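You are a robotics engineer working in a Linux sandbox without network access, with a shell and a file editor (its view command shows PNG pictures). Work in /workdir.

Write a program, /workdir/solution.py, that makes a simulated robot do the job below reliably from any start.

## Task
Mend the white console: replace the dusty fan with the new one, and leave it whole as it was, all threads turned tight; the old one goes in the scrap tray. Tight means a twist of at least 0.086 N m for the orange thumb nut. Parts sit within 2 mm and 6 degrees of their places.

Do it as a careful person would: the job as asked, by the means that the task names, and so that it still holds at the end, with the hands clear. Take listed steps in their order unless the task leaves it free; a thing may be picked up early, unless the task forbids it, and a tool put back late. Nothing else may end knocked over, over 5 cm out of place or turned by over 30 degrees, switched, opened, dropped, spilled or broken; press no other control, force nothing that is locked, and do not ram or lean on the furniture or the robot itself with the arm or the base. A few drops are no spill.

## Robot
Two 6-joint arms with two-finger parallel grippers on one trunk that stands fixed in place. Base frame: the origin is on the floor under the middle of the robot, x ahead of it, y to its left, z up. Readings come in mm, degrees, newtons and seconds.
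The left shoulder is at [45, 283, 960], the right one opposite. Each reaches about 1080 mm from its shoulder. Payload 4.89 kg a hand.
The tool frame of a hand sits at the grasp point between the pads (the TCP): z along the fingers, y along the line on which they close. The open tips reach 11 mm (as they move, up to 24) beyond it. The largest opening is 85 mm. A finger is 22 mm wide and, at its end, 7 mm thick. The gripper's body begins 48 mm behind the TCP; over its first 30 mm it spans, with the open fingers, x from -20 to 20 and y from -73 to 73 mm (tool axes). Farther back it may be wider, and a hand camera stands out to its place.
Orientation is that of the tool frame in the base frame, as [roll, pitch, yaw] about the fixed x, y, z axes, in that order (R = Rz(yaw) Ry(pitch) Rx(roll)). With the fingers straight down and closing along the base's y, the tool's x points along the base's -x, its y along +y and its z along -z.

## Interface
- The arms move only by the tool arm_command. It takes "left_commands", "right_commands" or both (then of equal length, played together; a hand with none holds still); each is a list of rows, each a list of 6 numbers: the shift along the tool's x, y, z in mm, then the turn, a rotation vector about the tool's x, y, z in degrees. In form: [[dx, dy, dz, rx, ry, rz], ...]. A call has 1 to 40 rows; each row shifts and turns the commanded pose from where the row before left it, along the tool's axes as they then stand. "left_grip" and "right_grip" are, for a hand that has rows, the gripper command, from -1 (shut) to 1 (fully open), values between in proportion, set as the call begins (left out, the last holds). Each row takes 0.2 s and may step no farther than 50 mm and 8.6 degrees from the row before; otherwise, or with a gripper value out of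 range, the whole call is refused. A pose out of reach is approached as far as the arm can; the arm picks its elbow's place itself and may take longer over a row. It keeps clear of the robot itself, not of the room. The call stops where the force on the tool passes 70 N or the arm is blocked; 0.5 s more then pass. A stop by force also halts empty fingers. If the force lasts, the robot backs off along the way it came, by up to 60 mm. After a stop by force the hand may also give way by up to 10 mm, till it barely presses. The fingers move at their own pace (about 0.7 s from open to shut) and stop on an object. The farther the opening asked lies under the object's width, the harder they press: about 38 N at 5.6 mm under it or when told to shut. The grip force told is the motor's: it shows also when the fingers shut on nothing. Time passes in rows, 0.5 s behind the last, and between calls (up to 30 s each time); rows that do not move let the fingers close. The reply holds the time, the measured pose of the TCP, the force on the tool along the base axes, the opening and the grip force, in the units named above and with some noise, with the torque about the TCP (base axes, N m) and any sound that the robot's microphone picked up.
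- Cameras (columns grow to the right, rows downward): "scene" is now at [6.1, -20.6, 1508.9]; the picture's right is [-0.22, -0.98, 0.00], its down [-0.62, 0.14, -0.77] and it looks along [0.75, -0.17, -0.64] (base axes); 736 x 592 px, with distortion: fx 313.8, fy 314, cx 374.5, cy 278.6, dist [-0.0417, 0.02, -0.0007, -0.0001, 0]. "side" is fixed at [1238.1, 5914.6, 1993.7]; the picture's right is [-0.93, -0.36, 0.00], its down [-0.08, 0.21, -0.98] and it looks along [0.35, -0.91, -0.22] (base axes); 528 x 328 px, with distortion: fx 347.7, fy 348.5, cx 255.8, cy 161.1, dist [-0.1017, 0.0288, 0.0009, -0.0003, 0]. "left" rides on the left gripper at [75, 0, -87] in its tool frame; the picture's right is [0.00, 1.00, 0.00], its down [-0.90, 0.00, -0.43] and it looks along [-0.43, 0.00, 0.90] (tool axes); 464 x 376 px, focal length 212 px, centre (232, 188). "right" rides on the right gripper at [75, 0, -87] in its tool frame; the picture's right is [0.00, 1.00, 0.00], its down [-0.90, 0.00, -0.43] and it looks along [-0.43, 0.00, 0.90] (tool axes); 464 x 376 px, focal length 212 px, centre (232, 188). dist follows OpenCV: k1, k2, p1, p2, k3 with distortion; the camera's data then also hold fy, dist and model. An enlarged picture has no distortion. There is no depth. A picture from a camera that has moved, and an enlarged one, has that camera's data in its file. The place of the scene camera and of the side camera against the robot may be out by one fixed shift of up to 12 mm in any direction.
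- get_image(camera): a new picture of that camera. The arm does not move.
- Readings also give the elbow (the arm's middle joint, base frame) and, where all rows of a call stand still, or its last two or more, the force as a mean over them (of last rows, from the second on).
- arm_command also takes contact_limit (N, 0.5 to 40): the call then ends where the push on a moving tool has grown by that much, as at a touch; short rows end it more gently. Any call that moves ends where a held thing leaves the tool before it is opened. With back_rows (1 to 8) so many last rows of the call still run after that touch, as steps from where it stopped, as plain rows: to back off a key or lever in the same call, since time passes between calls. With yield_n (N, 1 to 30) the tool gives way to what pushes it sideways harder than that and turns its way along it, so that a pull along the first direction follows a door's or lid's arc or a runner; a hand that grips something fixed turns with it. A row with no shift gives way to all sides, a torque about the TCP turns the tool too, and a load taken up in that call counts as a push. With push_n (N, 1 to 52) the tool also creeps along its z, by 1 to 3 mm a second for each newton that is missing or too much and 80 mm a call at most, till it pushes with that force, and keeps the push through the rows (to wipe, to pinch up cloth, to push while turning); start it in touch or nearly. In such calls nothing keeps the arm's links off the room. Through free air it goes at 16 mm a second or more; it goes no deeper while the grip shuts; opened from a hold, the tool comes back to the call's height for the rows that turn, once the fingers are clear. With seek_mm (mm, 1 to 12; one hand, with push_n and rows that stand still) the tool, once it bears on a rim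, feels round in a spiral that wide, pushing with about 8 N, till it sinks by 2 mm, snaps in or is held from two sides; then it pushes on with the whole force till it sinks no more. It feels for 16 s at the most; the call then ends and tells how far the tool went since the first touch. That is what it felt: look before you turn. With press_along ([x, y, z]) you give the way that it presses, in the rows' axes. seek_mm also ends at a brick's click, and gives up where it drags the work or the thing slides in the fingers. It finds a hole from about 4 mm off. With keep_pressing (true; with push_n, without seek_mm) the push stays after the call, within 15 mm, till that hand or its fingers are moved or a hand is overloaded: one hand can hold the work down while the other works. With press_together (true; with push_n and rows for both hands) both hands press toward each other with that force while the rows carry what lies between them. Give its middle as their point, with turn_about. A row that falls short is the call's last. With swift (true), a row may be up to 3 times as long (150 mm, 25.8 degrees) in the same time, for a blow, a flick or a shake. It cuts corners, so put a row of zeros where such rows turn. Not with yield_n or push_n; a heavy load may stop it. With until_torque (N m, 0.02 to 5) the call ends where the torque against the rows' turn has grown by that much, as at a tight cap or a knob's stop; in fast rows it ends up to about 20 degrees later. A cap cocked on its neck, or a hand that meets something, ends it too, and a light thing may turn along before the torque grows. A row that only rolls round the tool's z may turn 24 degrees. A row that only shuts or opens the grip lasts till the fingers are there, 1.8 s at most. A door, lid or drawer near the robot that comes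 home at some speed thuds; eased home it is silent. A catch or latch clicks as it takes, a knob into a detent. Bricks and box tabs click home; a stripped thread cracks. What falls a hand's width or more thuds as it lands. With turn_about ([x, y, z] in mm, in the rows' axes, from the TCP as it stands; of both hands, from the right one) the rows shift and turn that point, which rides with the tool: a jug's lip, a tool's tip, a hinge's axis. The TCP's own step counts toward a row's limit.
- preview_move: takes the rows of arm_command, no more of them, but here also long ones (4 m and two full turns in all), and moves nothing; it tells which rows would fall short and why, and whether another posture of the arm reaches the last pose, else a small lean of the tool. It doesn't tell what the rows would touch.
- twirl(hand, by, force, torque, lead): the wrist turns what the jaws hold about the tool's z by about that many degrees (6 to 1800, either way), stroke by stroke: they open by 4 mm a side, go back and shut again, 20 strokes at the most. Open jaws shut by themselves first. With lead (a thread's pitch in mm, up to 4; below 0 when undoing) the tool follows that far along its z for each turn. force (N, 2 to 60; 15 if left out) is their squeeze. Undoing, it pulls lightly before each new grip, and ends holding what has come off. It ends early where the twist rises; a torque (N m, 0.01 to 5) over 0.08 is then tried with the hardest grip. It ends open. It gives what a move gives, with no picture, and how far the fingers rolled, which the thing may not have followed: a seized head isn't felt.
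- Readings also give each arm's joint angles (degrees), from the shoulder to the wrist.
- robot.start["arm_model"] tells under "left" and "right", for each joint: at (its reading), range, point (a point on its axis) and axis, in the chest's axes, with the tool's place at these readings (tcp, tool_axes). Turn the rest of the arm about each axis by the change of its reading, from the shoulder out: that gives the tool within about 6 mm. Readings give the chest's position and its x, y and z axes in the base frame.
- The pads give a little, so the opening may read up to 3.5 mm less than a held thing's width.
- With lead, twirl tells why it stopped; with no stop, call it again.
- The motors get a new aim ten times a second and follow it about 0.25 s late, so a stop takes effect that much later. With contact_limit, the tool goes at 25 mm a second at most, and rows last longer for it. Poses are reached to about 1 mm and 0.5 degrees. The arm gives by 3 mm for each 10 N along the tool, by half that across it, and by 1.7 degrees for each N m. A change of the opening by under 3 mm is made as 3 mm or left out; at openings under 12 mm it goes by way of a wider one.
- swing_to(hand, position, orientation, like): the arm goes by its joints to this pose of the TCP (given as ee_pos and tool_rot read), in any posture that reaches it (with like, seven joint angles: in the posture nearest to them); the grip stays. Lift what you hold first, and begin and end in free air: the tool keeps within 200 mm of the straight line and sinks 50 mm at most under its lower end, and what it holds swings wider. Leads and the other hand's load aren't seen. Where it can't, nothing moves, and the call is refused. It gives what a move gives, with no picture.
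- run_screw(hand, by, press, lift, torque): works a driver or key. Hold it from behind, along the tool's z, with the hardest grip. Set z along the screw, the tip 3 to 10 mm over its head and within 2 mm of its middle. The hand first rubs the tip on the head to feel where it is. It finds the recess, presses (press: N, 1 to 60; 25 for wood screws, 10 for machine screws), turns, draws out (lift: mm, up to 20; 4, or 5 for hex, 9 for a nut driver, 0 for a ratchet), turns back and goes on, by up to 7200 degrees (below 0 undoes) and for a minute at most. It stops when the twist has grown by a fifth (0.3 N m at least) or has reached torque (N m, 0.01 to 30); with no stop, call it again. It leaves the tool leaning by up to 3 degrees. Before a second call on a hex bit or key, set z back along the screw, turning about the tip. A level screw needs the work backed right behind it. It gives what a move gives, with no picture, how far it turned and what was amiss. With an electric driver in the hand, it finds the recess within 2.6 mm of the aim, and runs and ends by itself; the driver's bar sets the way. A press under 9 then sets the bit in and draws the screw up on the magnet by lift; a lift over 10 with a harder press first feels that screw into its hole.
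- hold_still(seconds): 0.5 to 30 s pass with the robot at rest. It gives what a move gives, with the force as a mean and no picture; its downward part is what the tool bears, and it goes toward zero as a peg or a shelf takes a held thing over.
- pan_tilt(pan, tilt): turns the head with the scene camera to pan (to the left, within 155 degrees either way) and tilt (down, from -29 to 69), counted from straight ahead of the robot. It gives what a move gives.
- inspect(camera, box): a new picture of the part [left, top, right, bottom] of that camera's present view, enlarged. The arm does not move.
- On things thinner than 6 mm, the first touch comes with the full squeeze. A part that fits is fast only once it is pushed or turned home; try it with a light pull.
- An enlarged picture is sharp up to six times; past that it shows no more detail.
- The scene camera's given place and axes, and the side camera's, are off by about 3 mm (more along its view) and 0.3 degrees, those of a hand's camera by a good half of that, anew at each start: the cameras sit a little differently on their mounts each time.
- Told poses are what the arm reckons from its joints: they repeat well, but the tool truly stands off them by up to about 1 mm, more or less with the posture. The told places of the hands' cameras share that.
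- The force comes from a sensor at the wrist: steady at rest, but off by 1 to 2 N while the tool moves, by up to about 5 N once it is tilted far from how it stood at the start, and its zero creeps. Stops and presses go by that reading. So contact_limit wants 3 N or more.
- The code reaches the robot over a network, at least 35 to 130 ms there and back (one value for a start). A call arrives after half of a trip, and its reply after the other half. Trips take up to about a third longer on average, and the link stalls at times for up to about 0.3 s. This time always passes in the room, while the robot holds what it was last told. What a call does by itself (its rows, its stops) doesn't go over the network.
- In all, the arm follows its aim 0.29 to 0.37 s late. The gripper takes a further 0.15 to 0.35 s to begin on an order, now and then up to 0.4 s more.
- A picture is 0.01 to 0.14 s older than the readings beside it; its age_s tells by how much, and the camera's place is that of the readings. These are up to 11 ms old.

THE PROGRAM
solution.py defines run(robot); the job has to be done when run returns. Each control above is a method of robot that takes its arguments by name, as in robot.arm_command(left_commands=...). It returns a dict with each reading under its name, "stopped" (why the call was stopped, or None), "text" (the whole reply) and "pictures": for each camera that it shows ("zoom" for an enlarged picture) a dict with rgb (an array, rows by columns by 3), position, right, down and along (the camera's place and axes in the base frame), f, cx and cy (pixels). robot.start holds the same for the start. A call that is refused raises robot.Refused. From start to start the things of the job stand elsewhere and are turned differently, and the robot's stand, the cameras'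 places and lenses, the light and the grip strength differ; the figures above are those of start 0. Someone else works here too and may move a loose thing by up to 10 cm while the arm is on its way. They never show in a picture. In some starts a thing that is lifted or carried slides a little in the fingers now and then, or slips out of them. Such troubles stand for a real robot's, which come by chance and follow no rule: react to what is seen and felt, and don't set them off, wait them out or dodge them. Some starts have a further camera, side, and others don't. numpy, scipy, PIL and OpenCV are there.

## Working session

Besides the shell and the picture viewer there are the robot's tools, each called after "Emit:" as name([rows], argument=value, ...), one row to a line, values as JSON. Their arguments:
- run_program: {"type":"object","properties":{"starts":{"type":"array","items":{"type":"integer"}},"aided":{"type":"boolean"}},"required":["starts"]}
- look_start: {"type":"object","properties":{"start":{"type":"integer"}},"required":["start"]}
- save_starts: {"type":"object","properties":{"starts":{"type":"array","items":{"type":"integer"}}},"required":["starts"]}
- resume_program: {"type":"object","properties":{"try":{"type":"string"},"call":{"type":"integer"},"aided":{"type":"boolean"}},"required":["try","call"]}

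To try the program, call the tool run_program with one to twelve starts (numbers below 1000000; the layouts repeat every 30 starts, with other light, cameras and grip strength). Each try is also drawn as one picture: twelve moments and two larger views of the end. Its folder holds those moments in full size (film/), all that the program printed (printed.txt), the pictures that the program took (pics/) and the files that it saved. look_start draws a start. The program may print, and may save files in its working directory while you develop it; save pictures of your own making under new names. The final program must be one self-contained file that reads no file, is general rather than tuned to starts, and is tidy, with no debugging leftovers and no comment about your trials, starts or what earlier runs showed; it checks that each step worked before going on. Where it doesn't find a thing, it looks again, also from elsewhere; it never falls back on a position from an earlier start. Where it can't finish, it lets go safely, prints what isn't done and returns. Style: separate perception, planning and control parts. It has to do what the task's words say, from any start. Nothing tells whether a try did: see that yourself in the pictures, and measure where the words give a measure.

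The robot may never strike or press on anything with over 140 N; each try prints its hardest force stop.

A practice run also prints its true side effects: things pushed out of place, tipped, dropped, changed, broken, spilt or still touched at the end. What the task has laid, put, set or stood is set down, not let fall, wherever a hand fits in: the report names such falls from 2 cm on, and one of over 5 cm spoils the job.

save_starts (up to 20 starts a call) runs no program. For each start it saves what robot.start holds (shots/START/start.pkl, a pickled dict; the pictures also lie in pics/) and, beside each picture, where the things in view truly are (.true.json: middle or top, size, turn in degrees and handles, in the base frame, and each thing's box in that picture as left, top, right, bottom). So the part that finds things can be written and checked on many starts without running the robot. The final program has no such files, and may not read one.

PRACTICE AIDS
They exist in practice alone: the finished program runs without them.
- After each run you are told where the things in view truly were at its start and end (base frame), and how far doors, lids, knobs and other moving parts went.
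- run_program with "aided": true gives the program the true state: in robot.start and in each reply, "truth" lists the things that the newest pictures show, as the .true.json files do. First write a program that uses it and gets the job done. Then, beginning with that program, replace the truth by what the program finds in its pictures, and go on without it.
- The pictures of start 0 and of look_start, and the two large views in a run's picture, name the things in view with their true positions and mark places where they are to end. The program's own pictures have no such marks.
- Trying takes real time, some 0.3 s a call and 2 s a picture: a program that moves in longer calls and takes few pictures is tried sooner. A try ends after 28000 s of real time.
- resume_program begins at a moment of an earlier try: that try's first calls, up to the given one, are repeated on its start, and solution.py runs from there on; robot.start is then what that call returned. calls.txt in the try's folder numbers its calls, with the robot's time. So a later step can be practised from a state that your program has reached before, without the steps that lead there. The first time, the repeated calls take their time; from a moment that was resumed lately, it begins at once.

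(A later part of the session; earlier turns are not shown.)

```bash
cd /workdir && cat src/20_vision.py
```

```text
# ======================================================================================================
# Perception: pictures and fits
# ======================================================================================================

def camera_pose(picture):
    axes = np.column_stack([picture["right"], picture["down"], picture["along"]])
    return pose(picture["position"], axes=Rotation.from_matrix(axes).as_matrix())


def ray_hits_boxes(eye, points, boxes):
    """Which of the points lie behind one of the boxes, seen from the eye."""
    way = points - eye
    way[np.abs(way) < 1e-9] = 1e-9
    hit = np.zeros(points.shape[:-1], bool)
    for low, high in boxes:
        a, b = (low - eye) / way, (high - eye) / way
        enter, leave = np.minimum(a, b).max(-1), np.maximum(a, b).min(-1)
        hit |= (enter < leave) & (enter < 1) & (leave > 0)
    return hit


class View:
    """A picture with its camera's pose. For a hand's camera, also where the hand stands in its way."""

    def __init__(self, picture, camera=None, tool=None, opening=85.0, balance=1.0):
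        self.rgb = (np.asarray(picture["rgb"]) * balance).astype(np.float32)
        self.camera = camera_pose(picture) if camera is None else camera
        self.focal = np.array([picture["f"], picture.get("fy", picture["f"])], float)
        self.centre = np.array([picture["cx"], picture["cy"]], float) - 0.5
        self.dist = picture.get("dist")
        self.tool, self.opening = tool, opening
        self.screens = []   # further things in the way, as a pose and boxes in it

    def behind(self, *screens):
        """The same view with these things in the way."""
        view = copy(self)
        view.screens = list(screens)
        return view

    def without_mesh(self, pitch, place):
        """The same view less the bright wires of a mesh at this place."""
        view, size = copy(self), 2 * int(pitch / 2 * self.pixels_per_mm(place[:3, 3])) + 1
        view.rgb = cv2.morphologyEx(self.rgb, cv2.MORPH_OPEN, np.ones((min(size, 15),) * 2))
        return view

    def project(self, points):
        local = carry(inverse(self.camera), points)
        x, y = np.moveaxis(local[..., :2] / np.maximum(local[..., 2:], 1e-3), -1, 0)
        if self.dist is not None:
            k1, k2, p1, p2, k3 = self.dist
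            r = np.minimum(x * x + y * y, 4.0)
            gain = 1 + r * (k1 + r * (k2 + r * k3))
            x, y = x * gain + 2 * p1 * x * y + p2 * (r + 2 * x * x), y * gain + p1 * (r + 2 * y * y) + 2 * p2 * x * y
        return np.stack([x, y], -1) * self.focal + self.centre

    def pixels_per_mm(self, point):
        return self.focal[0] / max(carry(inverse(self.camera), point)[2], 1.0)

    def pixels_apart(self, a, b):
        return float(np.linalg.norm(self.project(a[:3, 3]) - self.project(b[:3, 3])))

    def shows(self, points, margin=2):
        pixels = self.project(points)
        seen = ((pixels >= margin) & (pixels <= np.array(self.rgb.shape[1::-1]) - 1 - margin)).all(-1)
        hand = [] if self.tool is None else [(self.tool, gripper_boxes(self.opening))]
        for frame, boxes in hand + self.screens:
            back = inverse(frame)
            seen &= ~ray_hits_boxes(carry(back, self.camera[:3, 3]), carry(back, points), boxes)
        return seen

    def box_round(self, points):
        """A part of the picture that holds the points, of the picture's own shape and a sixth of its size at least."""
        size = np.array(self.rgb.shape[1::-1])
        pixels = np.clip(self.project(points), 0, size)
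        half = size / 2 * np.clip((np.ptp(pixels, axis=0) / size).max(), 1 / 6, 1)
        middle = np.clip((pixels.min(0) + pixels.max(0)) / 2, half, size - half)
        return [int(value) for value in np.r_[middle - half, middle + half]]

    def sample(self, pixels):
        pixels = np.clip(pixels, -1e4, 1e4).astype(np.float32)
        return cv2.remap(self.rgb, pixels[..., 0], pixels[..., 1], cv2.INTER_LINEAR, borderMode=cv2.BORDER_REPLICATE)

    def colours(self, points):
        """The colours of those of the points that are in sight."""
        return self.sample(self.project(points)[None])[0][self.shows(points)]

    def from_above(self, plane, half, grain):
        """The plane as a square picture, rows along its y and columns along its x, and where that is in sight."""
        steps = np.arange(-round(half / grain), round(half / grain) + 1) * grain
        points = carry(plane, np.stack([*np.meshgrid(steps, steps), np.zeros((len(steps),) * 2)], -1))
        stride = max(1, len(steps) // 100)
        seen = self.shows(points[::stride, ::stride]).astype(np.uint8)
        seen = cv2.erode(cv2.resize(seen, points.shape[:2], interpolation=cv2.INTER_NEAREST), np.ones((3, 3)))
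        return self.sample(self.project(points)), seen > 0


def thinned(shape, count):
    return shape[np.unique(np.linspace(0, len(shape) - 1, count).astype(int))]


def edge_likeness(image, seen, kind):
    """How much (up to 1) each pixel looks like an edge, without and with a sign, for normals in 16 directions."""
    image = cv2.GaussianBlur(16 * np.sqrt(image), (0, 0), 0.8)
    dx, dy = cv2.Sobel(image, cv2.CV_32F, 1, 0) / 8, cv2.Sobel(image, cv2.CV_32F, 0, 1) / 8
    channel = np.array(kind.channel, np.float32)
    gx, gy = dx @ channel, dy @ channel
    xx, xy, yy = (dx * dx).mean(-1), (dx * dy).mean(-1), (dy * dy).mean(-1)
    angle = np.arange(16, dtype=np.float32)[:, None, None] * np.pi / 8
    c, s = np.cos(angle), np.sin(angle)
    likeness = np.stack([(c * c * xx + 2 * c * s * xy + s * s * yy) / (xx + yy + 4),
                         np.maximum((c * gx + s * gy) / np.sqrt(gx * gx + gy * gy + 4), 0)])
    return np.where(seen, likeness * likeness * likeness, np.float32(0.2))


def direction_index(x, y, sign):
    return (np.rint(np.arctan2(y, x) * (8 / np.pi)).astype(int) + 8 * (sign < 0)) % 16


def squareness(eye, positions, normals):
    """1 for faces that are turned well toward the eye, down to 0 for those seen edge-on, which fit any line."""
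    rays = eye - positions
    return np.clip(2.8 * (rays * normals).sum(-1) / np.linalg.norm(rays, axis=-1), 0, 1)


def search(view, kind, plane, reach, yaws, count=3):
    """The poses on a plane, within reach of its origin, at which the picture's edges run most like the kind's."""
    shape = thinned(kind.shape[np.abs(kind.shape[:, 2] - kind.face) < 2], 160)
    grain = max(kind.grain, reach / 200)
    rim = int(np.linalg.norm(shape[:, :2], axis=1).max() / grain) + 2
    likeness = edge_likeness(*view.from_above(plane @ pose((0, 0, kind.face)), reach + rim * grain, grain), kind)
    size = likeness.shape[-1] - 2 * rim
    best, best_yaw = np.full((size, size), -1.0, np.float32), np.zeros((size, size))
    for yaw in yaws:
        score = np.zeros((size, size), np.float32)
        x, y, _, nx, ny, _, sign, _ = spun(shape, yaw).T
        columns, rows = rim + np.rint(np.array([x, y]) / grain).astype(int)
        for signed, index, row, column in zip(np.abs(sign).astype(int), direction_index(nx, ny, sign), rows, columns):
            score += likeness[signed, index, row:row + size, column:column + size]
        best_yaw[score > best] = yaw
        best = np.maximum(best, score)
    found = []
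    for _ in range(count):
        row, column = np.unravel_index(best.argmax(), best.shape)
        if best[row, column] < 0:
            break
        x, y = (np.array([column, row]) - (size - 1) / 2) * grain
        found.append(plane @ pose((x, y, 0), best_yaw[row, column]))
        cv2.circle(best, (int(column), int(row)), int(4 / grain), -1.0, -1)
    return found


class TiltedSearch:
    """A search for a thing that may have come to rest at any tilt, round the origin of a level plane.

    Many poses are tried at random and the best ones are improved step by step, at first on smeared edges.
    """

    def __init__(self, view, kind, plane, reach):
        self.kind, self.plane, self.reach, self.grain = kind, plane, reach, 1.5 * kind.grain
        self.shape = thinned(kind.shape[kind.shape[:, 7] <= 0], 48).astype(np.float32)
        self.eye = carry(inverse(plane), view.camera[:3, 3]).astype(np.float32)
        self.sharp = edge_likeness(*view.from_above(plane, reach + 1.5 * kind.radius, self.grain), kind)
        self.random = np.random.default_rng(0)

    def smeared(self, span):
        kernel = np.ones((2 * round(span / self.grain) + 1,) * 2)
        return np.array([[cv2.GaussianBlur(cv2.dilate(layer, kernel), (3, 3), 0.6) for layer in layers]
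                         for layers in self.sharp])

    def scores(self, likeness, positions, axes):
        rows = axes.astype(np.float32).transpose(1, 0, 2)
        x, y, z = rows @ self.shape[:, :3].T + (positions - self.eye).T[..., None].astype(np.float32)
        dx, dy, dz = rows @ np.cross(UP, self.shape[:, 3:6]).T.astype(np.float32)
        last, sign = likeness.shape[-1] - 1, self.shape[:, 6]
        column, row = (np.clip((eye - ray / z * self.eye[2]) / self.grain + last / 2 + 0.5, 0, last).astype(int)
                       for eye, ray in zip(self.eye, (x, y)))
        index = direction_index(y * dz - dy * z, dx * z - x * dz, sign)
        scores = likeness[np.abs(sign).astype(int), index, row, column].mean(-1)
        return scores * squareness(self.eye, positions, axes[..., 2])

    def best(self, likeness, positions, axes):
        """The score, the position and the axes of the best of the poses."""
        scores = self.scores(likeness, positions, axes)
        return scores.max(), positions[scores.argmax()], axes[scores.argmax()]

    def run(self, floor_at):
        """The likeliest poses. floor_at gives the lowest and the highest level on which the thing may stand."""
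        span, size = self.kind.radius / 14, 3000
        lean = self.random.uniform(-50, 50, (size, 3)) * [1, 1, 0]
        axes = (Rotation.from_rotvec(lean, degrees=True)
                * Rotation.from_rotvec(np.outer(self.random.uniform(-np.pi, np.pi, size), UP))).as_matrix()
        depth = -(axes[:, 2] @ self.kind.corners.T).min(1)
        likeness, leads = self.smeared(span), []
        for cell in product(np.arange(-self.reach, self.reach + 1, 2.5 * span), repeat=2):
            low, high = np.array(floor_at(self.plane @ pose((*cell, 0)))) - self.plane[2, 3]
            positions = self.random.uniform((-span, -span, low), (span, span, high), (size, 3)) + (*cell, 0)
            leads.append(self.best(likeness, positions + np.outer(depth, UP), axes))
        for step, kept in zip(span * np.array([0.7, 0.5, 0.35, 0.25, 0.15, 0.1]), (120, 80, 60, 40, 30, 20)):
            likeness = self.smeared(step)
            shifts = self.random.normal(0, step, (size // 3, 3)) * [1, 1, 2]
            spread = step / self.kind.radius * np.array([3, 3, 1])
            turns = Rotation.from_rotvec(self.random.normal(0, spread, shifts.shape)).as_matrix()
            leads = [self.best(likeness, position + shifts, axes @ turns)
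                     for _, position, axes in sorted(leads, key=lambda lead: -lead[0])[:kept]]
        leads.sort(key=lambda lead: -lead[0])
        return [self.plane @ pose(position, axes=axes) for _, position, axes in leads]


def match_edges(view, kind, place, span):
    """For each point of the shape in sight, the nearest strong edge of the picture within span mm across it.

    Gives the points, the edges' pixels, the normals in the picture and weights that are 0 where none is found.
    """
    points, normals = carry(place, kind.shape[:, :3]), kind.shape[:, 3:6] @ place[:3, :3].T
    facing = ((view.camera[:3, 3] - points) * normals).sum(1)
    seen = view.shows(points, margin=4) & (facing * kind.shape[:, 7] >= 0)
    points, normals, signs = points[seen], normals[seen], kind.shape[seen, 6:7]
    if not len(points):
        return kind.shape[seen, :3], np.zeros((0, 2)), np.zeros((0, 2)), np.zeros(0)
    pixels = view.project(points)
    along = view.project(points + 0.1 * np.cross(place[:3, 2], normals)) - pixels
    along /= np.linalg.norm(along, axis=1, keepdims=True)
    across = along[:, ::-1] * [1, -1]
    across *= np.sign(((view.project(points + 0.1 * normals) - pixels) * across).sum(1, keepdims=True))
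    reach = max(span * view.pixels_per_mm(place[:3, 3]), 1.5)
    offsets = np.arange(-np.ceil(2 * reach + 3.6), np.ceil(2 * reach + 3.6) + 1) / 2
    line = pixels[:, None] + offsets[:, None] * across[:, None]
    profile = sum(view.sample(line + side * along[:, None]) for side in (-1.2, 0, 1.2)) / 3
    slope = cv2.GaussianBlur(np.gradient(profile, 0.5, axis=1), (7, 1), 1.2)
    strength = np.where(signs == 0, np.sqrt((slope ** 2).mean(-1)), signs * (slope @ np.array(kind.channel)))
    middle = strength[:, 1:-1]
    peak = (middle >= strength[:, :-2]) & (middle > strength[:, 2:]) & (np.abs(offsets[1:-1]) <= reach)
    merit = np.where(peak, np.sqrt(np.maximum(middle, 0)) * np.exp(-(offsets[1:-1] / reach) ** 2), 0)
    rows, index = np.arange(len(points)), merit.argmax(1) + 1
    before, top, after = (strength[rows, index + k] for k in (-1, 0, 1))
    offset = offsets[index] + 0.25 * (before - after) / np.minimum(before - 2 * top + after, -1e-6)
    contrast = top / (1.0 + 0.015 * profile[rows, index].mean(-1))
    weights = np.where(merit.max(1) > 0, np.clip(contrast - 0.6, 0, 2) / 2, 0)
    return kind.shape[seen, :3], pixels + np.clip(offset, -reach, reach)[:, None] * across, across, weights


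def solve(misfit, state, slack, rounds=3):
    """Robust least squares. misfit gives residuals and weights; slack is how far each unknown may stray from 0."""
    for _ in range(rounds):
        residual, weights = misfit(state)
        if weights.sum() < 5:
            break
        jacobian = np.column_stack([(misfit(state + 1e-3 * unit)[0] - residual) / 1e-3 for unit in np.eye(len(state))])
        scale = max(1.5 * np.median(np.abs(residual[weights > 0])), 0.25)
        weights = weights * np.maximum(1 - (residual / (3.5 * scale)) ** 2, 0) ** 2 / (2 * scale) ** 2
        normal = jacobian.T @ (weights[:, None] * jacobian) + np.diag(1 / slack ** 2)
        state = state - np.linalg.solve(normal, jacobian.T @ (weights * residual) + state / slack ** 2)
    return state


def edge_misfit(views, matches, place):
    residuals = [((view.project(carry(place, points)) - pixels) * across).sum(1)
                 for view, (points, pixels, across, _) in zip(views, matches)]
    return np.concatenate(residuals), np.concatenate([match[3] for match in matches])


@dataclass
class Fit:
    place: np.ndarray
    quality: float      # the share of the points in sight that lie on an edge
    seen: float         # the share of the points that are in sight

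    @property
    def merit(self):
        return self.quality * min(1.0, self.seen / 0.25)


LYING = np.array([10, 10, 0.05, 0.05, 0.05, 10])    # the slack of a thing on a known face
UPRIGHT = np.array([10, 10, 5.0, 0.05, 0.05, 10])
FREE = np.array([10, 10, 5.0, 5.0, 5.0, 10])
TILTED = np.array([10, 10, 8.0, 15.0, 15.0, 10])
HELD = np.array([10, 10, 3.0, 0.3, 3.0, 10])        # between the pads it can tilt about its y alone


def fit(views, kind, guess, slack, spans=(2.0, 1.4, 1.0, 0.7, 0.5)):
    """Draws a guessed pose onto the edges in the pictures."""
    state = np.zeros(6)
    for span in spans:
        matches = [match_edges(view, kind, guess @ twist(state), span) for view in views]
        state = solve(lambda s: edge_misfit(views, matches, guess @ twist(s)), state, slack)
    place = guess @ twist(state)
    residual, weights = edge_misfit(views, matches, place)
    near = max(0.7, 0.25 * views[0].pixels_per_mm(place[:3, 3]))
    quality = (np.minimum(2 * weights, 1) * (np.abs(residual) < near)).sum() / max(len(weights), 1)
    quality *= squareness(views[0].camera[:3, 3], place[:3, 3], place[:3, 2])
    return Fit(place, float(quality), len(weights) / len(views) / len(kind.shape))


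def calibrate(views, places, top):
    """The error of the camera's told pose, as a pose in the camera's frame, and the console's true pose.

    The views show the closed console at different turns of the wrist, places are its poses as each view
    has them, and top is the height of its top as felt by the fingers.
    """
    told = [view.camera for view in views]
    console = at_height(levelled(places[0]), top)
    slack = np.array([3, 3, 3, 0.25, 0.25, 0.25, 10, 10, 0.02, 0.1, 0.1, 5])

    def placed(state):
        for view, camera in zip(views, told):
            view.camera = camera @ twist(state[:6])
        return console @ twist(state[6:])

    matches = [match_edges(view, CLOSED_CONSOLE, place, 0.6) for view, place in zip(views, places)]
    state = solve(lambda s: edge_misfit(views, matches, placed(s)), np.zeros(12), slack, rounds=15)
    return twist(state[:6]), placed(state)


def locate(view, kind, guesses, reach, swing, slack, count=3):
    """Fits of a thing that lies within reach and swing of one of the guessed poses, best first."""
    view = view.without_mesh(kind.mesh, guesses[0])
    step = min(np.degrees(2 * max(kind.grain, reach / 150) / kind.radius), 8.0)
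    steps = int(min(swing, kind.period / 2) / step + 0.5)
    fits = [fit([view], kind, start, slack) for guess in guesses
            for start in search(view, kind, guess, reach, np.arange(-steps, steps + 1) * step, count)]
    return sorted(fits, key=lambda f: -f.merit)


def locate_tilted(view, kind, plane, reach, floor_at):
    """Fits of a thing that lies at any tilt within reach of a level plane's origin."""
    view = view.without_mesh(kind.mesh, plane)
    return [fit([view], kind, start, TILTED, spans=(3.0, 2.0, 1.4, 1.0, 0.7, 0.5))
            for start in TiltedSearch(view, kind, plane, reach).run(floor_at)]


def locate_in_both(views, kind, guesses):
    """Fits of a thing near one of the guessed poses on which two pictures from different places agree."""
    swing, slack = (0, LYING) if kind is NUT else (10, TILTED)
    leads = [found.place for view in views for found in locate(view, kind, guesses, 14, swing, slack, count=2)[:8]]
    views, fits = [view.without_mesh(kind.mesh, guesses[0]) for view in views], []
    for lead in leads:
        if kind is NUT:     # too small for its size in one picture to tell its height
            lead = fit(views, kind, lead, UPRIGHT).place
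        first, last = (fit([view], kind, lead, slack) for view in views)
        gap = np.linalg.norm((first.place - last.place)[:3, 3])
        if gap < 4:
            fits.append(Fit(last.place, (first.merit + last.merit) / 2 - 0.03 * gap, seen=1.0))
    return fits


def locate_held(view, kind, guess):
    """The fit of a thing between the pads, where it may have slid down or tilted since the guess, or None."""
    def strayed(found):
        return np.abs(untwist(inverse(guess) @ found.place)).sum()

    slid = [guess @ twist(np.r_[0, 0, -drop, 0, tilt, 0]) for drop in (0, 3, 6) for tilt in (0, -6, 6)]
    fits = [found for found in locate(view, kind, slid, 10, 6, HELD, count=2)
            if found.merit >= kind.good and abs((inverse(view.tool) @ found.place)[1, 3]) < 1.2]
    return max(fits, key=lambda found: found.merit - 0.006 * strayed(found), default=None)
```

```bash
cd /workdir && cat src/30_spot.py src/40_plan.py
```

```text
# ======================================================================================================
# Perception: finding things from afar
# ======================================================================================================

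def console_pattern(half, grain, yaw):
    """How bright the closed console and the mat round it are in red, seen from above, and where that holds."""
    steps = np.arange(-round(half / grain), round(half / grain) + 1) * grain
    points = carry(pose(yaw=-yaw), np.stack([*np.meshgrid(steps, steps), np.zeros((len(steps),) * 2)], -1))
    u, v = np.abs(points[..., 0]), np.abs(points[..., 1])
    pattern = np.select([(u < 32) & (v < 8), (u < 52) & (v > 15) & (v < 57), (u > 77) & (u < 113) & (v < 70),
                         (u < 125) & (v < 90)], [0.2, 0.65, 0.7, 1.0], 0.55)
    return cv2.GaussianBlur(pattern.astype(np.float32), (0, 0), 0.8), ((u < 135) & (v < 100)).astype(np.float32)


def spot_console(view, plane, reach, grain=4.0):
    """How much (up to 1) the likeliest place within reach of a plane's origin looks like the console, and its pose."""
    half = CONSOLE.radius + 15
    image, seen = view.from_above(plane, reach + half, grain)
    red, seen = cv2.GaussianBlur(image[..., 0] / 255, (0, 0), 0.8) * seen, seen.astype(np.float32)
    best = (0.0, plane)
    for yaw in range(0, 180, 3):
        pattern, mask = console_pattern(half, grain, yaw)
        area, a, aa, b, bb, ab = (cv2.matchTemplate(first, second * mask, cv2.TM_CCORR) for first, second in (
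            (seen, 1), (red, 1), (red * red, 1), (seen, pattern), (seen, pattern * pattern), (red, pattern)))
        area = np.maximum(area, 1)
        spread = (aa - a * a / area + 1e-3 * area) * (bb - b * b / area + 1e-3 * area)
        score = (ab - a * b / area) / np.sqrt(np.maximum(spread, 1e-6)) * np.minimum(area / mask.sum() / 0.8, 1)
        row, column = np.unravel_index(score.argmax(), score.shape)
        if score[row, column] > best[0]:
            x, y = (np.array([column, row]) - (len(score) - 1) / 2) * grain
            best = (float(score[row, column]), plane @ pose((x, y, 0), yaw))
    return best


def white_balance(view, console):
    """The gains of red, green and blue that make the console's top a light grey."""
    return 205 / np.percentile(view.colours(carry(console, box((0, 0), (72, 80), 0)[:, :3])), 70, axis=0)


def tint(colours):
    """Colours without their brightness."""
    return colours / (colours.sum(-1, keepdims=True) + 15)


def is_blue(colours):
    return tint(colours)[..., 2] - tint(colours)[..., 0] > 0.12


def is_brown(colours):
    return (tint(colours)[..., 0] - tint(colours)[..., 2] > 0.03) & (tint(colours)[..., 0] < 0.48)


def is_orange(colours):
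    red, green, blue = np.moveaxis(tint(colours), -1, 0)
    return (red > 0.44) & (green - blue > 0.1 * (red - blue)) & (green - blue < 0.6 * (red - blue))


def is_red(colours):
    return (tint(colours)[..., 0] > 0.46) & ~is_orange(colours)


def is_grey(colours):
    return np.ptp(tint(colours), axis=-1) < 0.08


@dataclass(eq=False)
class Part:
    """One thing of the job."""
    name: str
    kind: Kind
    colour: object          # a test that the colours at the marks pass
    marks: np.ndarray
    seat: np.ndarray = None     # its pose in the console
    rim: float = 0.0            # the height over the seat at which it meets what guides it
    push: float = 10.0          # the force in N that takes it home
    place: np.ndarray = None    # where it was last seen, laid or held
    seated: bool = False
    dropped: bool = False

    def has_colour(self, view, place):
        colours = view.colours(carry(place, self.marks[:, :3]))
        return len(colours) > 0 and self.colour(colours).mean() > 0.5

    def best_of(self, view, fits):
        """The first of the fits that is good and has the right colour, or None."""
        return next((f for f in fits if f.merit >= self.kind.good and self.has_colour(view, f.place)), None)


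class Ground:
    """A map, in the console's frame, of where the mat and the bench are seen to be bare."""
    HALF, GRAIN = 640.0, 4.0

    def __init__(self):
        steps = np.arange(-self.HALF, self.HALF + 1, self.GRAIN)
        self.xy = np.stack(np.meshgrid(steps, steps), -1)
        self.bare = {level: np.zeros(self.xy.shape[:2], bool) for level in (BOARD_TOP, BENCH_TOP)}

    def plain(self, view, console, level):
        """The colours at a level, and where they are near, in sight and without an edge."""
        image, seen = view.from_above(raised(console, level), self.HALF, self.GRAIN / 2)
        image = cv2.GaussianBlur(image, (0, 0), 1.2)
        slope = np.hypot(*np.gradient(16 * np.sqrt(image), axis=(0, 1))).max(-1)
        near = np.linalg.norm(carry(inverse(console), view.camera[:3, 3])[:2] - self.xy, axis=-1) < 400
        return image[::2, ::2], cv2.erode((seen & (slope < 3)).astype(np.uint8), np.ones((2, 2)))[::2, ::2] * near

    def add(self, view, console):
        view = view.behind(*view.screens, (console, CONSOLE_BODY))
        colours, plain = self.plain(view, console, BOARD_TOP)
        mat = cv2.morphologyEx(plain * is_blue(colours), cv2.MORPH_OPEN, np.ones((5, 5)))
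        colours, plain = self.plain(view, console, BENCH_TOP)
        pale = plain * is_grey(colours) * (colours.mean(-1) > 110) * (self.xy[..., 1] < CONSOLE.half[1] + 30)
        _, patches = cv2.connectedComponents(cv2.morphologyEx(pale, cv2.MORPH_OPEN, np.ones((5, 5))))
        beside_mat = np.bincount(patches[cv2.dilate(mat, np.ones((13, 13))) > 0], minlength=patches.max() + 1)
        self.bare[BOARD_TOP] |= mat > 0
        self.bare[BENCH_TOP] |= (patches > 0) & (beside_mat[patches] > 20)


# ======================================================================================================
# Planning
# ======================================================================================================

DOWN = pose(axes=np.diag([-1.0, 1.0, -1.0]))    # the tool over a frame: fingers down, closing along its y
TRAVEL = 50.0           # the TCP's height over the console's top on its way from place to place
OVERVIEW = 160.0        # the same for pictures of the whole mat
WIDE_OPEN = 85.0
WRIST_STOP = 168.0      # the last joint is used up to this far either way
THREAD_PITCH = 0.7


class Reach:
    """What an arm reaches with the fingers pointing down, more or less."""
    LINKS, WRIST, SIDE_STEP, HAND = 817.0, 100.0, 134.0, 242.0
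    NEAREST = 240.0     # any nearer to its foot, the hand would meet the robot

    def __init__(self, start, side):
        self.foot = np.array(start["chest position"]) + np.array(start["arm_model"][side]["point"][0])

    def outward(self, frame):
        way = (frame[:3, 3] - self.foot) * [1, 1, 0]
        return way / np.linalg.norm(way)

    def spare(self, tool):
        """How much farther out the hand could go."""
        wrist = carry(tool, (0, 0, -self.HAND)) - self.foot
        out = max(np.hypot(*wrist[:2]), self.SIDE_STEP)
        bearing = np.arctan2(wrist[1], wrist[0]) + np.sign(self.foot[1]) * np.arcsin(self.SIDE_STEP / out)
        lean = np.arctan2(tool[:2, 2] @ (np.cos(bearing), np.sin(bearing)), -tool[2, 2])
        level = np.sqrt(max(self.LINKS ** 2 - (wrist[2] - self.WRIST * np.sin(lean)) ** 2, 0))
        return float(np.hypot(level + self.WRIST * np.cos(lean), self.SIDE_STEP) - out)

    def drawn_in(self, tool, spare=8.0):
        """The pose, brought as much nearer as the arm needs, and no nearer than it can come."""
        too_near = self.NEAREST - np.linalg.norm((tool[:3, 3] - self.foot)[:2])
        return pose(self.outward(tool) * max(min(self.spare(tool) - spare, 0), too_near)) @ tool

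    def leaned(self, tool, pivot, most=36.0, sideways=1.0):
        """The pose, leaned back about a point by as much as the arm needs, up to a limit.

        With sideways under 1, it leans less about its x, so that both fingers stay about equally far ahead.
        """
        axis = tool[:3, :3] @ (tool[:3, :3].T @ np.cross(self.outward(tool), UP) * [sideways, 1, 0])
        for angle in range(int(most) + 1):
            turn = twist(np.r_[0, 0, 0, axis / np.linalg.norm(axis) * angle])
            leaning = pose(pivot) @ turn @ pose(-pivot) @ tool
            if self.spare(leaning) >= 6:
                break
        return leaning


def opening_for(kind):
    return kind.grip_width + 11


def grasp_of(kind):
    """The tool's pose in the frame of the thing that it holds."""
    return pose((0, 0, kind.grip_floor + 1 + tip_reach(kind.grip_width))) @ DOWN


def approach_of(kind):
    """Where the tool stands, seen from its grasp, with the finger tips just over the thing."""
    return pose((0, 0, kind.grip_floor - kind.height - 4))


def grasp_in_reach(kind, place, reach):
    """The tool's pose to take a thing, leaned where the arm needs it, and then less deep for the tips' corners."""
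    grasp, approach = place @ grasp_of(kind), approach_of(kind)
    tips = carry(grasp, (0, 0, tip_reach(kind.grip_width)))
    grasp = reach.leaned(grasp @ approach, tips, sideways=0.2) @ inverse(approach)
    dip = np.abs(place[:3, 2] @ grasp[:3, :2]) @ (11, opening_for(kind) / 2 + 7)
    return grasp @ pose((0, 0, -dip))


def squared(held):
    """A thing's pose in the tool's frame once the pads have pushed it to their middle and in line with them."""
    turn = Rotation.from_rotvec(np.cross(held[:3, 1], (0, np.sign(held[1, 1]), 0)))
    return pose(held[:3, 3] * [1, 0, 1], axes=turn.as_matrix() @ held[:3, :3])


def outline(kind, place):
    """Points on the upper edges of a thing."""
    return carry(place, box((0, 0), kind.half, kind.face, spacing=4)[:, :3])


def clearance(tool, opening, points):
    """How near the hand comes to any of the points."""
    local = carry(inverse(tool), points)[:, None]
    boxes = gripper_boxes(opening)
    return float(np.linalg.norm(np.maximum(np.maximum(boxes[:, 0] - local, local - boxes[:, 1]), 0), axis=-1).min())


def best_grasp(kind, place, yaw, obstacles):
    """Of the poses that a lying thing could have, the one to take it by: with room for the hand, with both
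    fingers equally high, with the camera on the high side, and near a yaw."""
    def merit(option):
        room = min(clearance(option @ grasp_of(kind), opening_for(kind), obstacles), 8)
        return room - 15 * abs(option[2, 1]) - 4 * option[2, 0] - abs(wrap(yaw_of(option) - yaw)) / 60

    if kind is NUT:
        return max((pose(place[:3, 3], yaw + turn) for turn in (0, 45, -45, 90, -90)), key=merit)
    return max((place @ pose(yaw=turn) for turn in range(0, 360, kind.period)), key=merit)


def parking_spot(ground, console, reach, kind, things, margin):
    """A bare spot near the console with room for a thing and the hand, away from the other things."""
    half = max(kind.half[0] + margin, 26)
    points = carry(console, np.dstack([ground.xy, np.zeros(ground.xy.shape[:2])]))
    out = np.linalg.norm((points - reach.foot)[..., :2], axis=-1)
    free = np.ones(points.shape[:2], bool)
    for other, place in things:
        room = 22 if other is FAN else 8
        free &= (np.abs(carry(inverse(place), points)[..., :2]) > np.add(other.half, room)).any(-1)
    obstacles = np.vstack([outline(other, place) for other, place in things])
    options = []
    for level, bare in ground.bare.items():
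        fits = cv2.erode((bare & free).astype(np.uint8), np.ones((2 * round(half / ground.GRAIN) + 1,) * 2)) > 0
        fits &= out > reach.NEAREST + 100
        costs = np.linalg.norm(ground.xy[fits], axis=1) + 0.4 * out[fits] + (200 if level == BENCH_TOP else 0)
        options += [(cost, *xy, level) for cost, xy in zip(costs, ground.xy[fits])]
    for _, *spot in sorted(options):
        tool = console @ pose(spot) @ grasp_of(kind)
        if (reach.spare(at_height(tool, console[2, 3] + TRAVEL)) > 15
                and clearance(tool, opening_for(kind), obstacles) > 12):
            return console @ pose(spot)
    return None


def parking_plan(ground, console, reach, kinds, things):
    """A spot for each of the kinds, as roomy as can be had, or None."""
    for margin in (16, 8, 4, 0):
        taken = list(things)
        for kind in kinds:
            spot = parking_spot(ground, console, reach, kind, taken, margin)
            if spot is None:
                break
            taken.append((kind, spot))
        else:
            return [spot for _, spot in taken[len(things):]]
    return None


def pose_in_tray(tray, held, reach, yaw, obstacles):
    """The tool's pose that lays the held fan on the tray's floor, with most room and least lean."""
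    options = []
    for x, y, turn in product((0, -7, 7, -14, 14), (0, -6, 6, -12, 12), QUARTERS):
        place = tray @ pose((x, y, TRAY_FLOOR), turn)
        above = reach.leaned(raised(place @ inverse(held), 30), place[:3, 3] + 30 * UP)
        if reach.spare(above) > 0:
            tool = raised(above, -30)
            room = min(clearance(tool, FAN.grip_width + 6, obstacles), 5)
            options.append((room - tilt_of(tool) / 2 - np.hypot(x, y) / 20 - abs(wrap(yaw_of(place) - yaw)) / 90, tool))
    return max(options, key=lambda option: option[0])[1] if options else None


def rows_between(start, end):
    """Rows of arm_command that lead straight from one pose to another."""
    shift, turn = end[:3, 3] - start[:3, 3], untwist(inverse(start) @ end)[3:]
    count = int(max(np.linalg.norm(shift) / 48, np.linalg.norm(turn) / 8.4)) + 1
    frames = [pose(shift * k / count) @ start @ twist(np.r_[0, 0, 0, turn * k / count]) for k in range(count + 1)]
    return [untwist(inverse(a) @ b) for a, b in zip(frames, frames[1:])]


def roll_rows(angle, advance=0.0, step=24.0):
    """Rows that roll the tool about its z, while it goes on along it."""
    count = max(1, int(np.ceil(abs(angle) / step)))
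    return [np.array([0, 0, advance, 0, 0, angle]) / count] * count


def travel_in(angle):
    """How far a nut goes along its thread in a turn by this angle."""
    return THREAD_PITCH * angle / 360
```

```bash
cd /workdir && cat src/50_arm.py
```

```text
# ======================================================================================================
# Control
# ======================================================================================================

class Mishap(Exception):
    """A step went wrong in a way that another attempt may mend."""


class Blocked(Mishap):
    """The arm could not go where it was sent."""


class Unfinished(Exception):
    """The job cannot go on."""


STILL = np.zeros(6)


class Arm:
    """One arm with its gripper and its camera."""

    def __init__(self, robot, side):
        self.robot, self.side = robot, side
        self.reach = Reach(robot.start, side)
        self.note(robot.start)
        self.first_picture = robot.start["pictures"][side]
        self.mount = inverse(self.tool) @ camera_pose(self.first_picture)
        self.camera_error, self.balance = np.eye(4), 1.0
        self.load, self.held = None, None   # the part in the fingers, and its pose in the tool's frame

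    def note(self, reply):
        def reading(name):
            return np.array(reply[f"{self.side}_{name}"], float)

        axes = Rotation.from_euler("xyz", reading("tool_rot"), degrees=True).as_matrix()
        self.tool = pose(reading("ee_pos"), axes=axes)
        self.torque = reading("ft_torque")[2]
        self.width, self.wrist = float(reading("width")), reading("joint angles")[-1]
        self.stopped = reply["stopped"]

    def play(self, rows, opening=None, **options):
        """Plays rows and tells whether they ran to their end. Raises Mishap if the part in the fingers is lost."""
        if opening is not None:
            options[f"{self.side}_grip"] = float(np.clip(2 * opening / WIDE_OPEN - 1, -1, 1))
        for first in range(0, len(rows), 40):
            options[f"{self.side}_commands"] = [[float(value) for value in row] for row in rows[first:first + 40]]
            self.note(self.robot.arm_command(**options))
            if self.stopped:
                break
        if self.load and self.width < self.load.kind.grip_width - 5:
            lost, self.load = self.load, None
            lost.place, lost.seated, lost.dropped = self.tool @ self.held, False, True
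            raise Mishap(f"the {lost.name} slipped out of the fingers")
        return not self.stopped

    def move(self, *stops, opening=None):
        """Goes through the poses in free air."""
        stops = [self.tool, *stops]
        rows = [row for start, end in zip(stops, stops[1:]) for row in rows_between(start, end)]
        if not self.play(rows, opening) or np.linalg.norm((self.tool - stops[-1])[:3, 3]) > 6:
            self.play([STILL] * 3)
            raise Blocked("the arm did not get to where it was sent")

    def travel(self, target, height, opening=None):
        """Goes up to a height, across, and down to the target."""
        if self.tool[2, 3] < height - 3 and apart(self.tool, target) > 3:
            self.move(self.reach.drawn_in(at_height(self.tool, height), 4))
        above = self.reach.drawn_in(at_height(target, max(height, target[2, 3])), 4)
        self.untangle(above)
        self.move(*([above] if apart(self.tool, target) > 3 and height > target[2, 3] else []), target, opening=opening)

    def wrist_at(self, target):
        """The angle that the last joint would have at the target, if it turned the short way."""
        before, after = self.reach.outward(self.tool), self.reach.outward(target)
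        swing = np.degrees(np.arctan2(np.cross(before, after)[2], before @ after))
        return self.wrist + swing + wrap(yaw_of(self.tool) - yaw_of(target))

    def untangle(self, target):
        """Rolls the hand on the spot where the turn to the target is long or would pass the wrist's stop."""
        turn = wrap(yaw_of(self.tool) - yaw_of(target))
        if abs(self.wrist_at(target)) > WRIST_STOP + 4:
            turn -= np.copysign(360, self.wrist_at(target))
        if abs(turn) > 100:
            self.roll_to(np.clip(self.wrist + turn, -WRIST_STOP, WRIST_STOP))

    def roll_to(self, wrist):
        self.play(roll_rows(wrist - self.wrist))

    def settle(self, target, tolerance):
        """Works the last tenths of a millimetre out of the pose. The joints stick, so each try takes a run-up."""
        for _ in range(3):
            error = untwist(inverse(self.tool) @ target)
            if np.hypot(*error[:2]) < tolerance and abs(error[5]) < tolerance:
                return
            outward = self.reach.outward(self.tool)
            away = twist(np.r_[self.tool[:3, :3].T @ (3 * np.cross(UP, outward) - 3 * outward + UP), 0, 0, 1])
            self.play([untwist(away), STILL, untwist(inverse(away) @ twist(error * [0.5, 0.5, 0, 0, 0, 0.5]))])

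    def advance(self, distance, limit, way=(0, 0, 1)):
        """Goes slowly along a way in the tool's axes, and tells whether a push of limit N stopped the hand."""
        count = int(abs(distance) / 4) + 1
        return not self.play([np.r_[way, 0, 0, 0] * distance / count] * count, contact_limit=limit)

    def feel(self, distance, limit=4.0):
        """Goes down slowly, or up for a distance under 0, and tells whether something stopped the hand."""
        return self.advance(distance, limit, self.tool[:3, :3].T @ -UP)

    def feel_down_to(self, height, limit=4.0):
        return self.feel(self.tool[2, 3] - height, limit)

    def seek(self, push):
        """Feels round for the held part's way in and pushes it home. Tells whether it is guided now."""
        self.play([STILL] * 2, push_n=push, seek_mm=3)
        return "two sides" in (self.stopped or "")

    def grip(self, part):
        """Closes the fingers in two goes, so that they meet the part gently."""
        self.play([STILL], opening=part.kind.grip_width + 1.5)
        self.play([STILL], opening=0)
        if not -3.5 < self.width - part.kind.grip_width < 2:
            self.play([STILL], opening=opening_for(part.kind))
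            raise Mishap(f"the fingers did not get hold of the {part.name}")
        self.load, self.held = part, squared(inverse(self.tool) @ part.place)

    def release(self, room=8.0):
        part, self.load = self.load, None
        self.play([STILL], opening=part.kind.grip_width + room)

    def view_of(self, picture):
        camera = camera_pose(picture)
        view = View(picture, camera @ self.camera_error, camera @ inverse(self.mount), self.width, self.balance)
        view.screens = [(view.tool @ self.held, self.load.kind.body)] if self.load else []
        return view

    def look(self, points=None):
        """A new picture, enlarged round the points if there are any."""
        if points is None:
            return self.view_of(self.robot.get_image(camera=self.side)["pictures"][self.side])
        box = View(self.first_picture, self.tool @ self.mount @ self.camera_error).box_round(points)
        return self.view_of(self.robot.inspect(camera=self.side, box=box)["pictures"]["zoom"])
```

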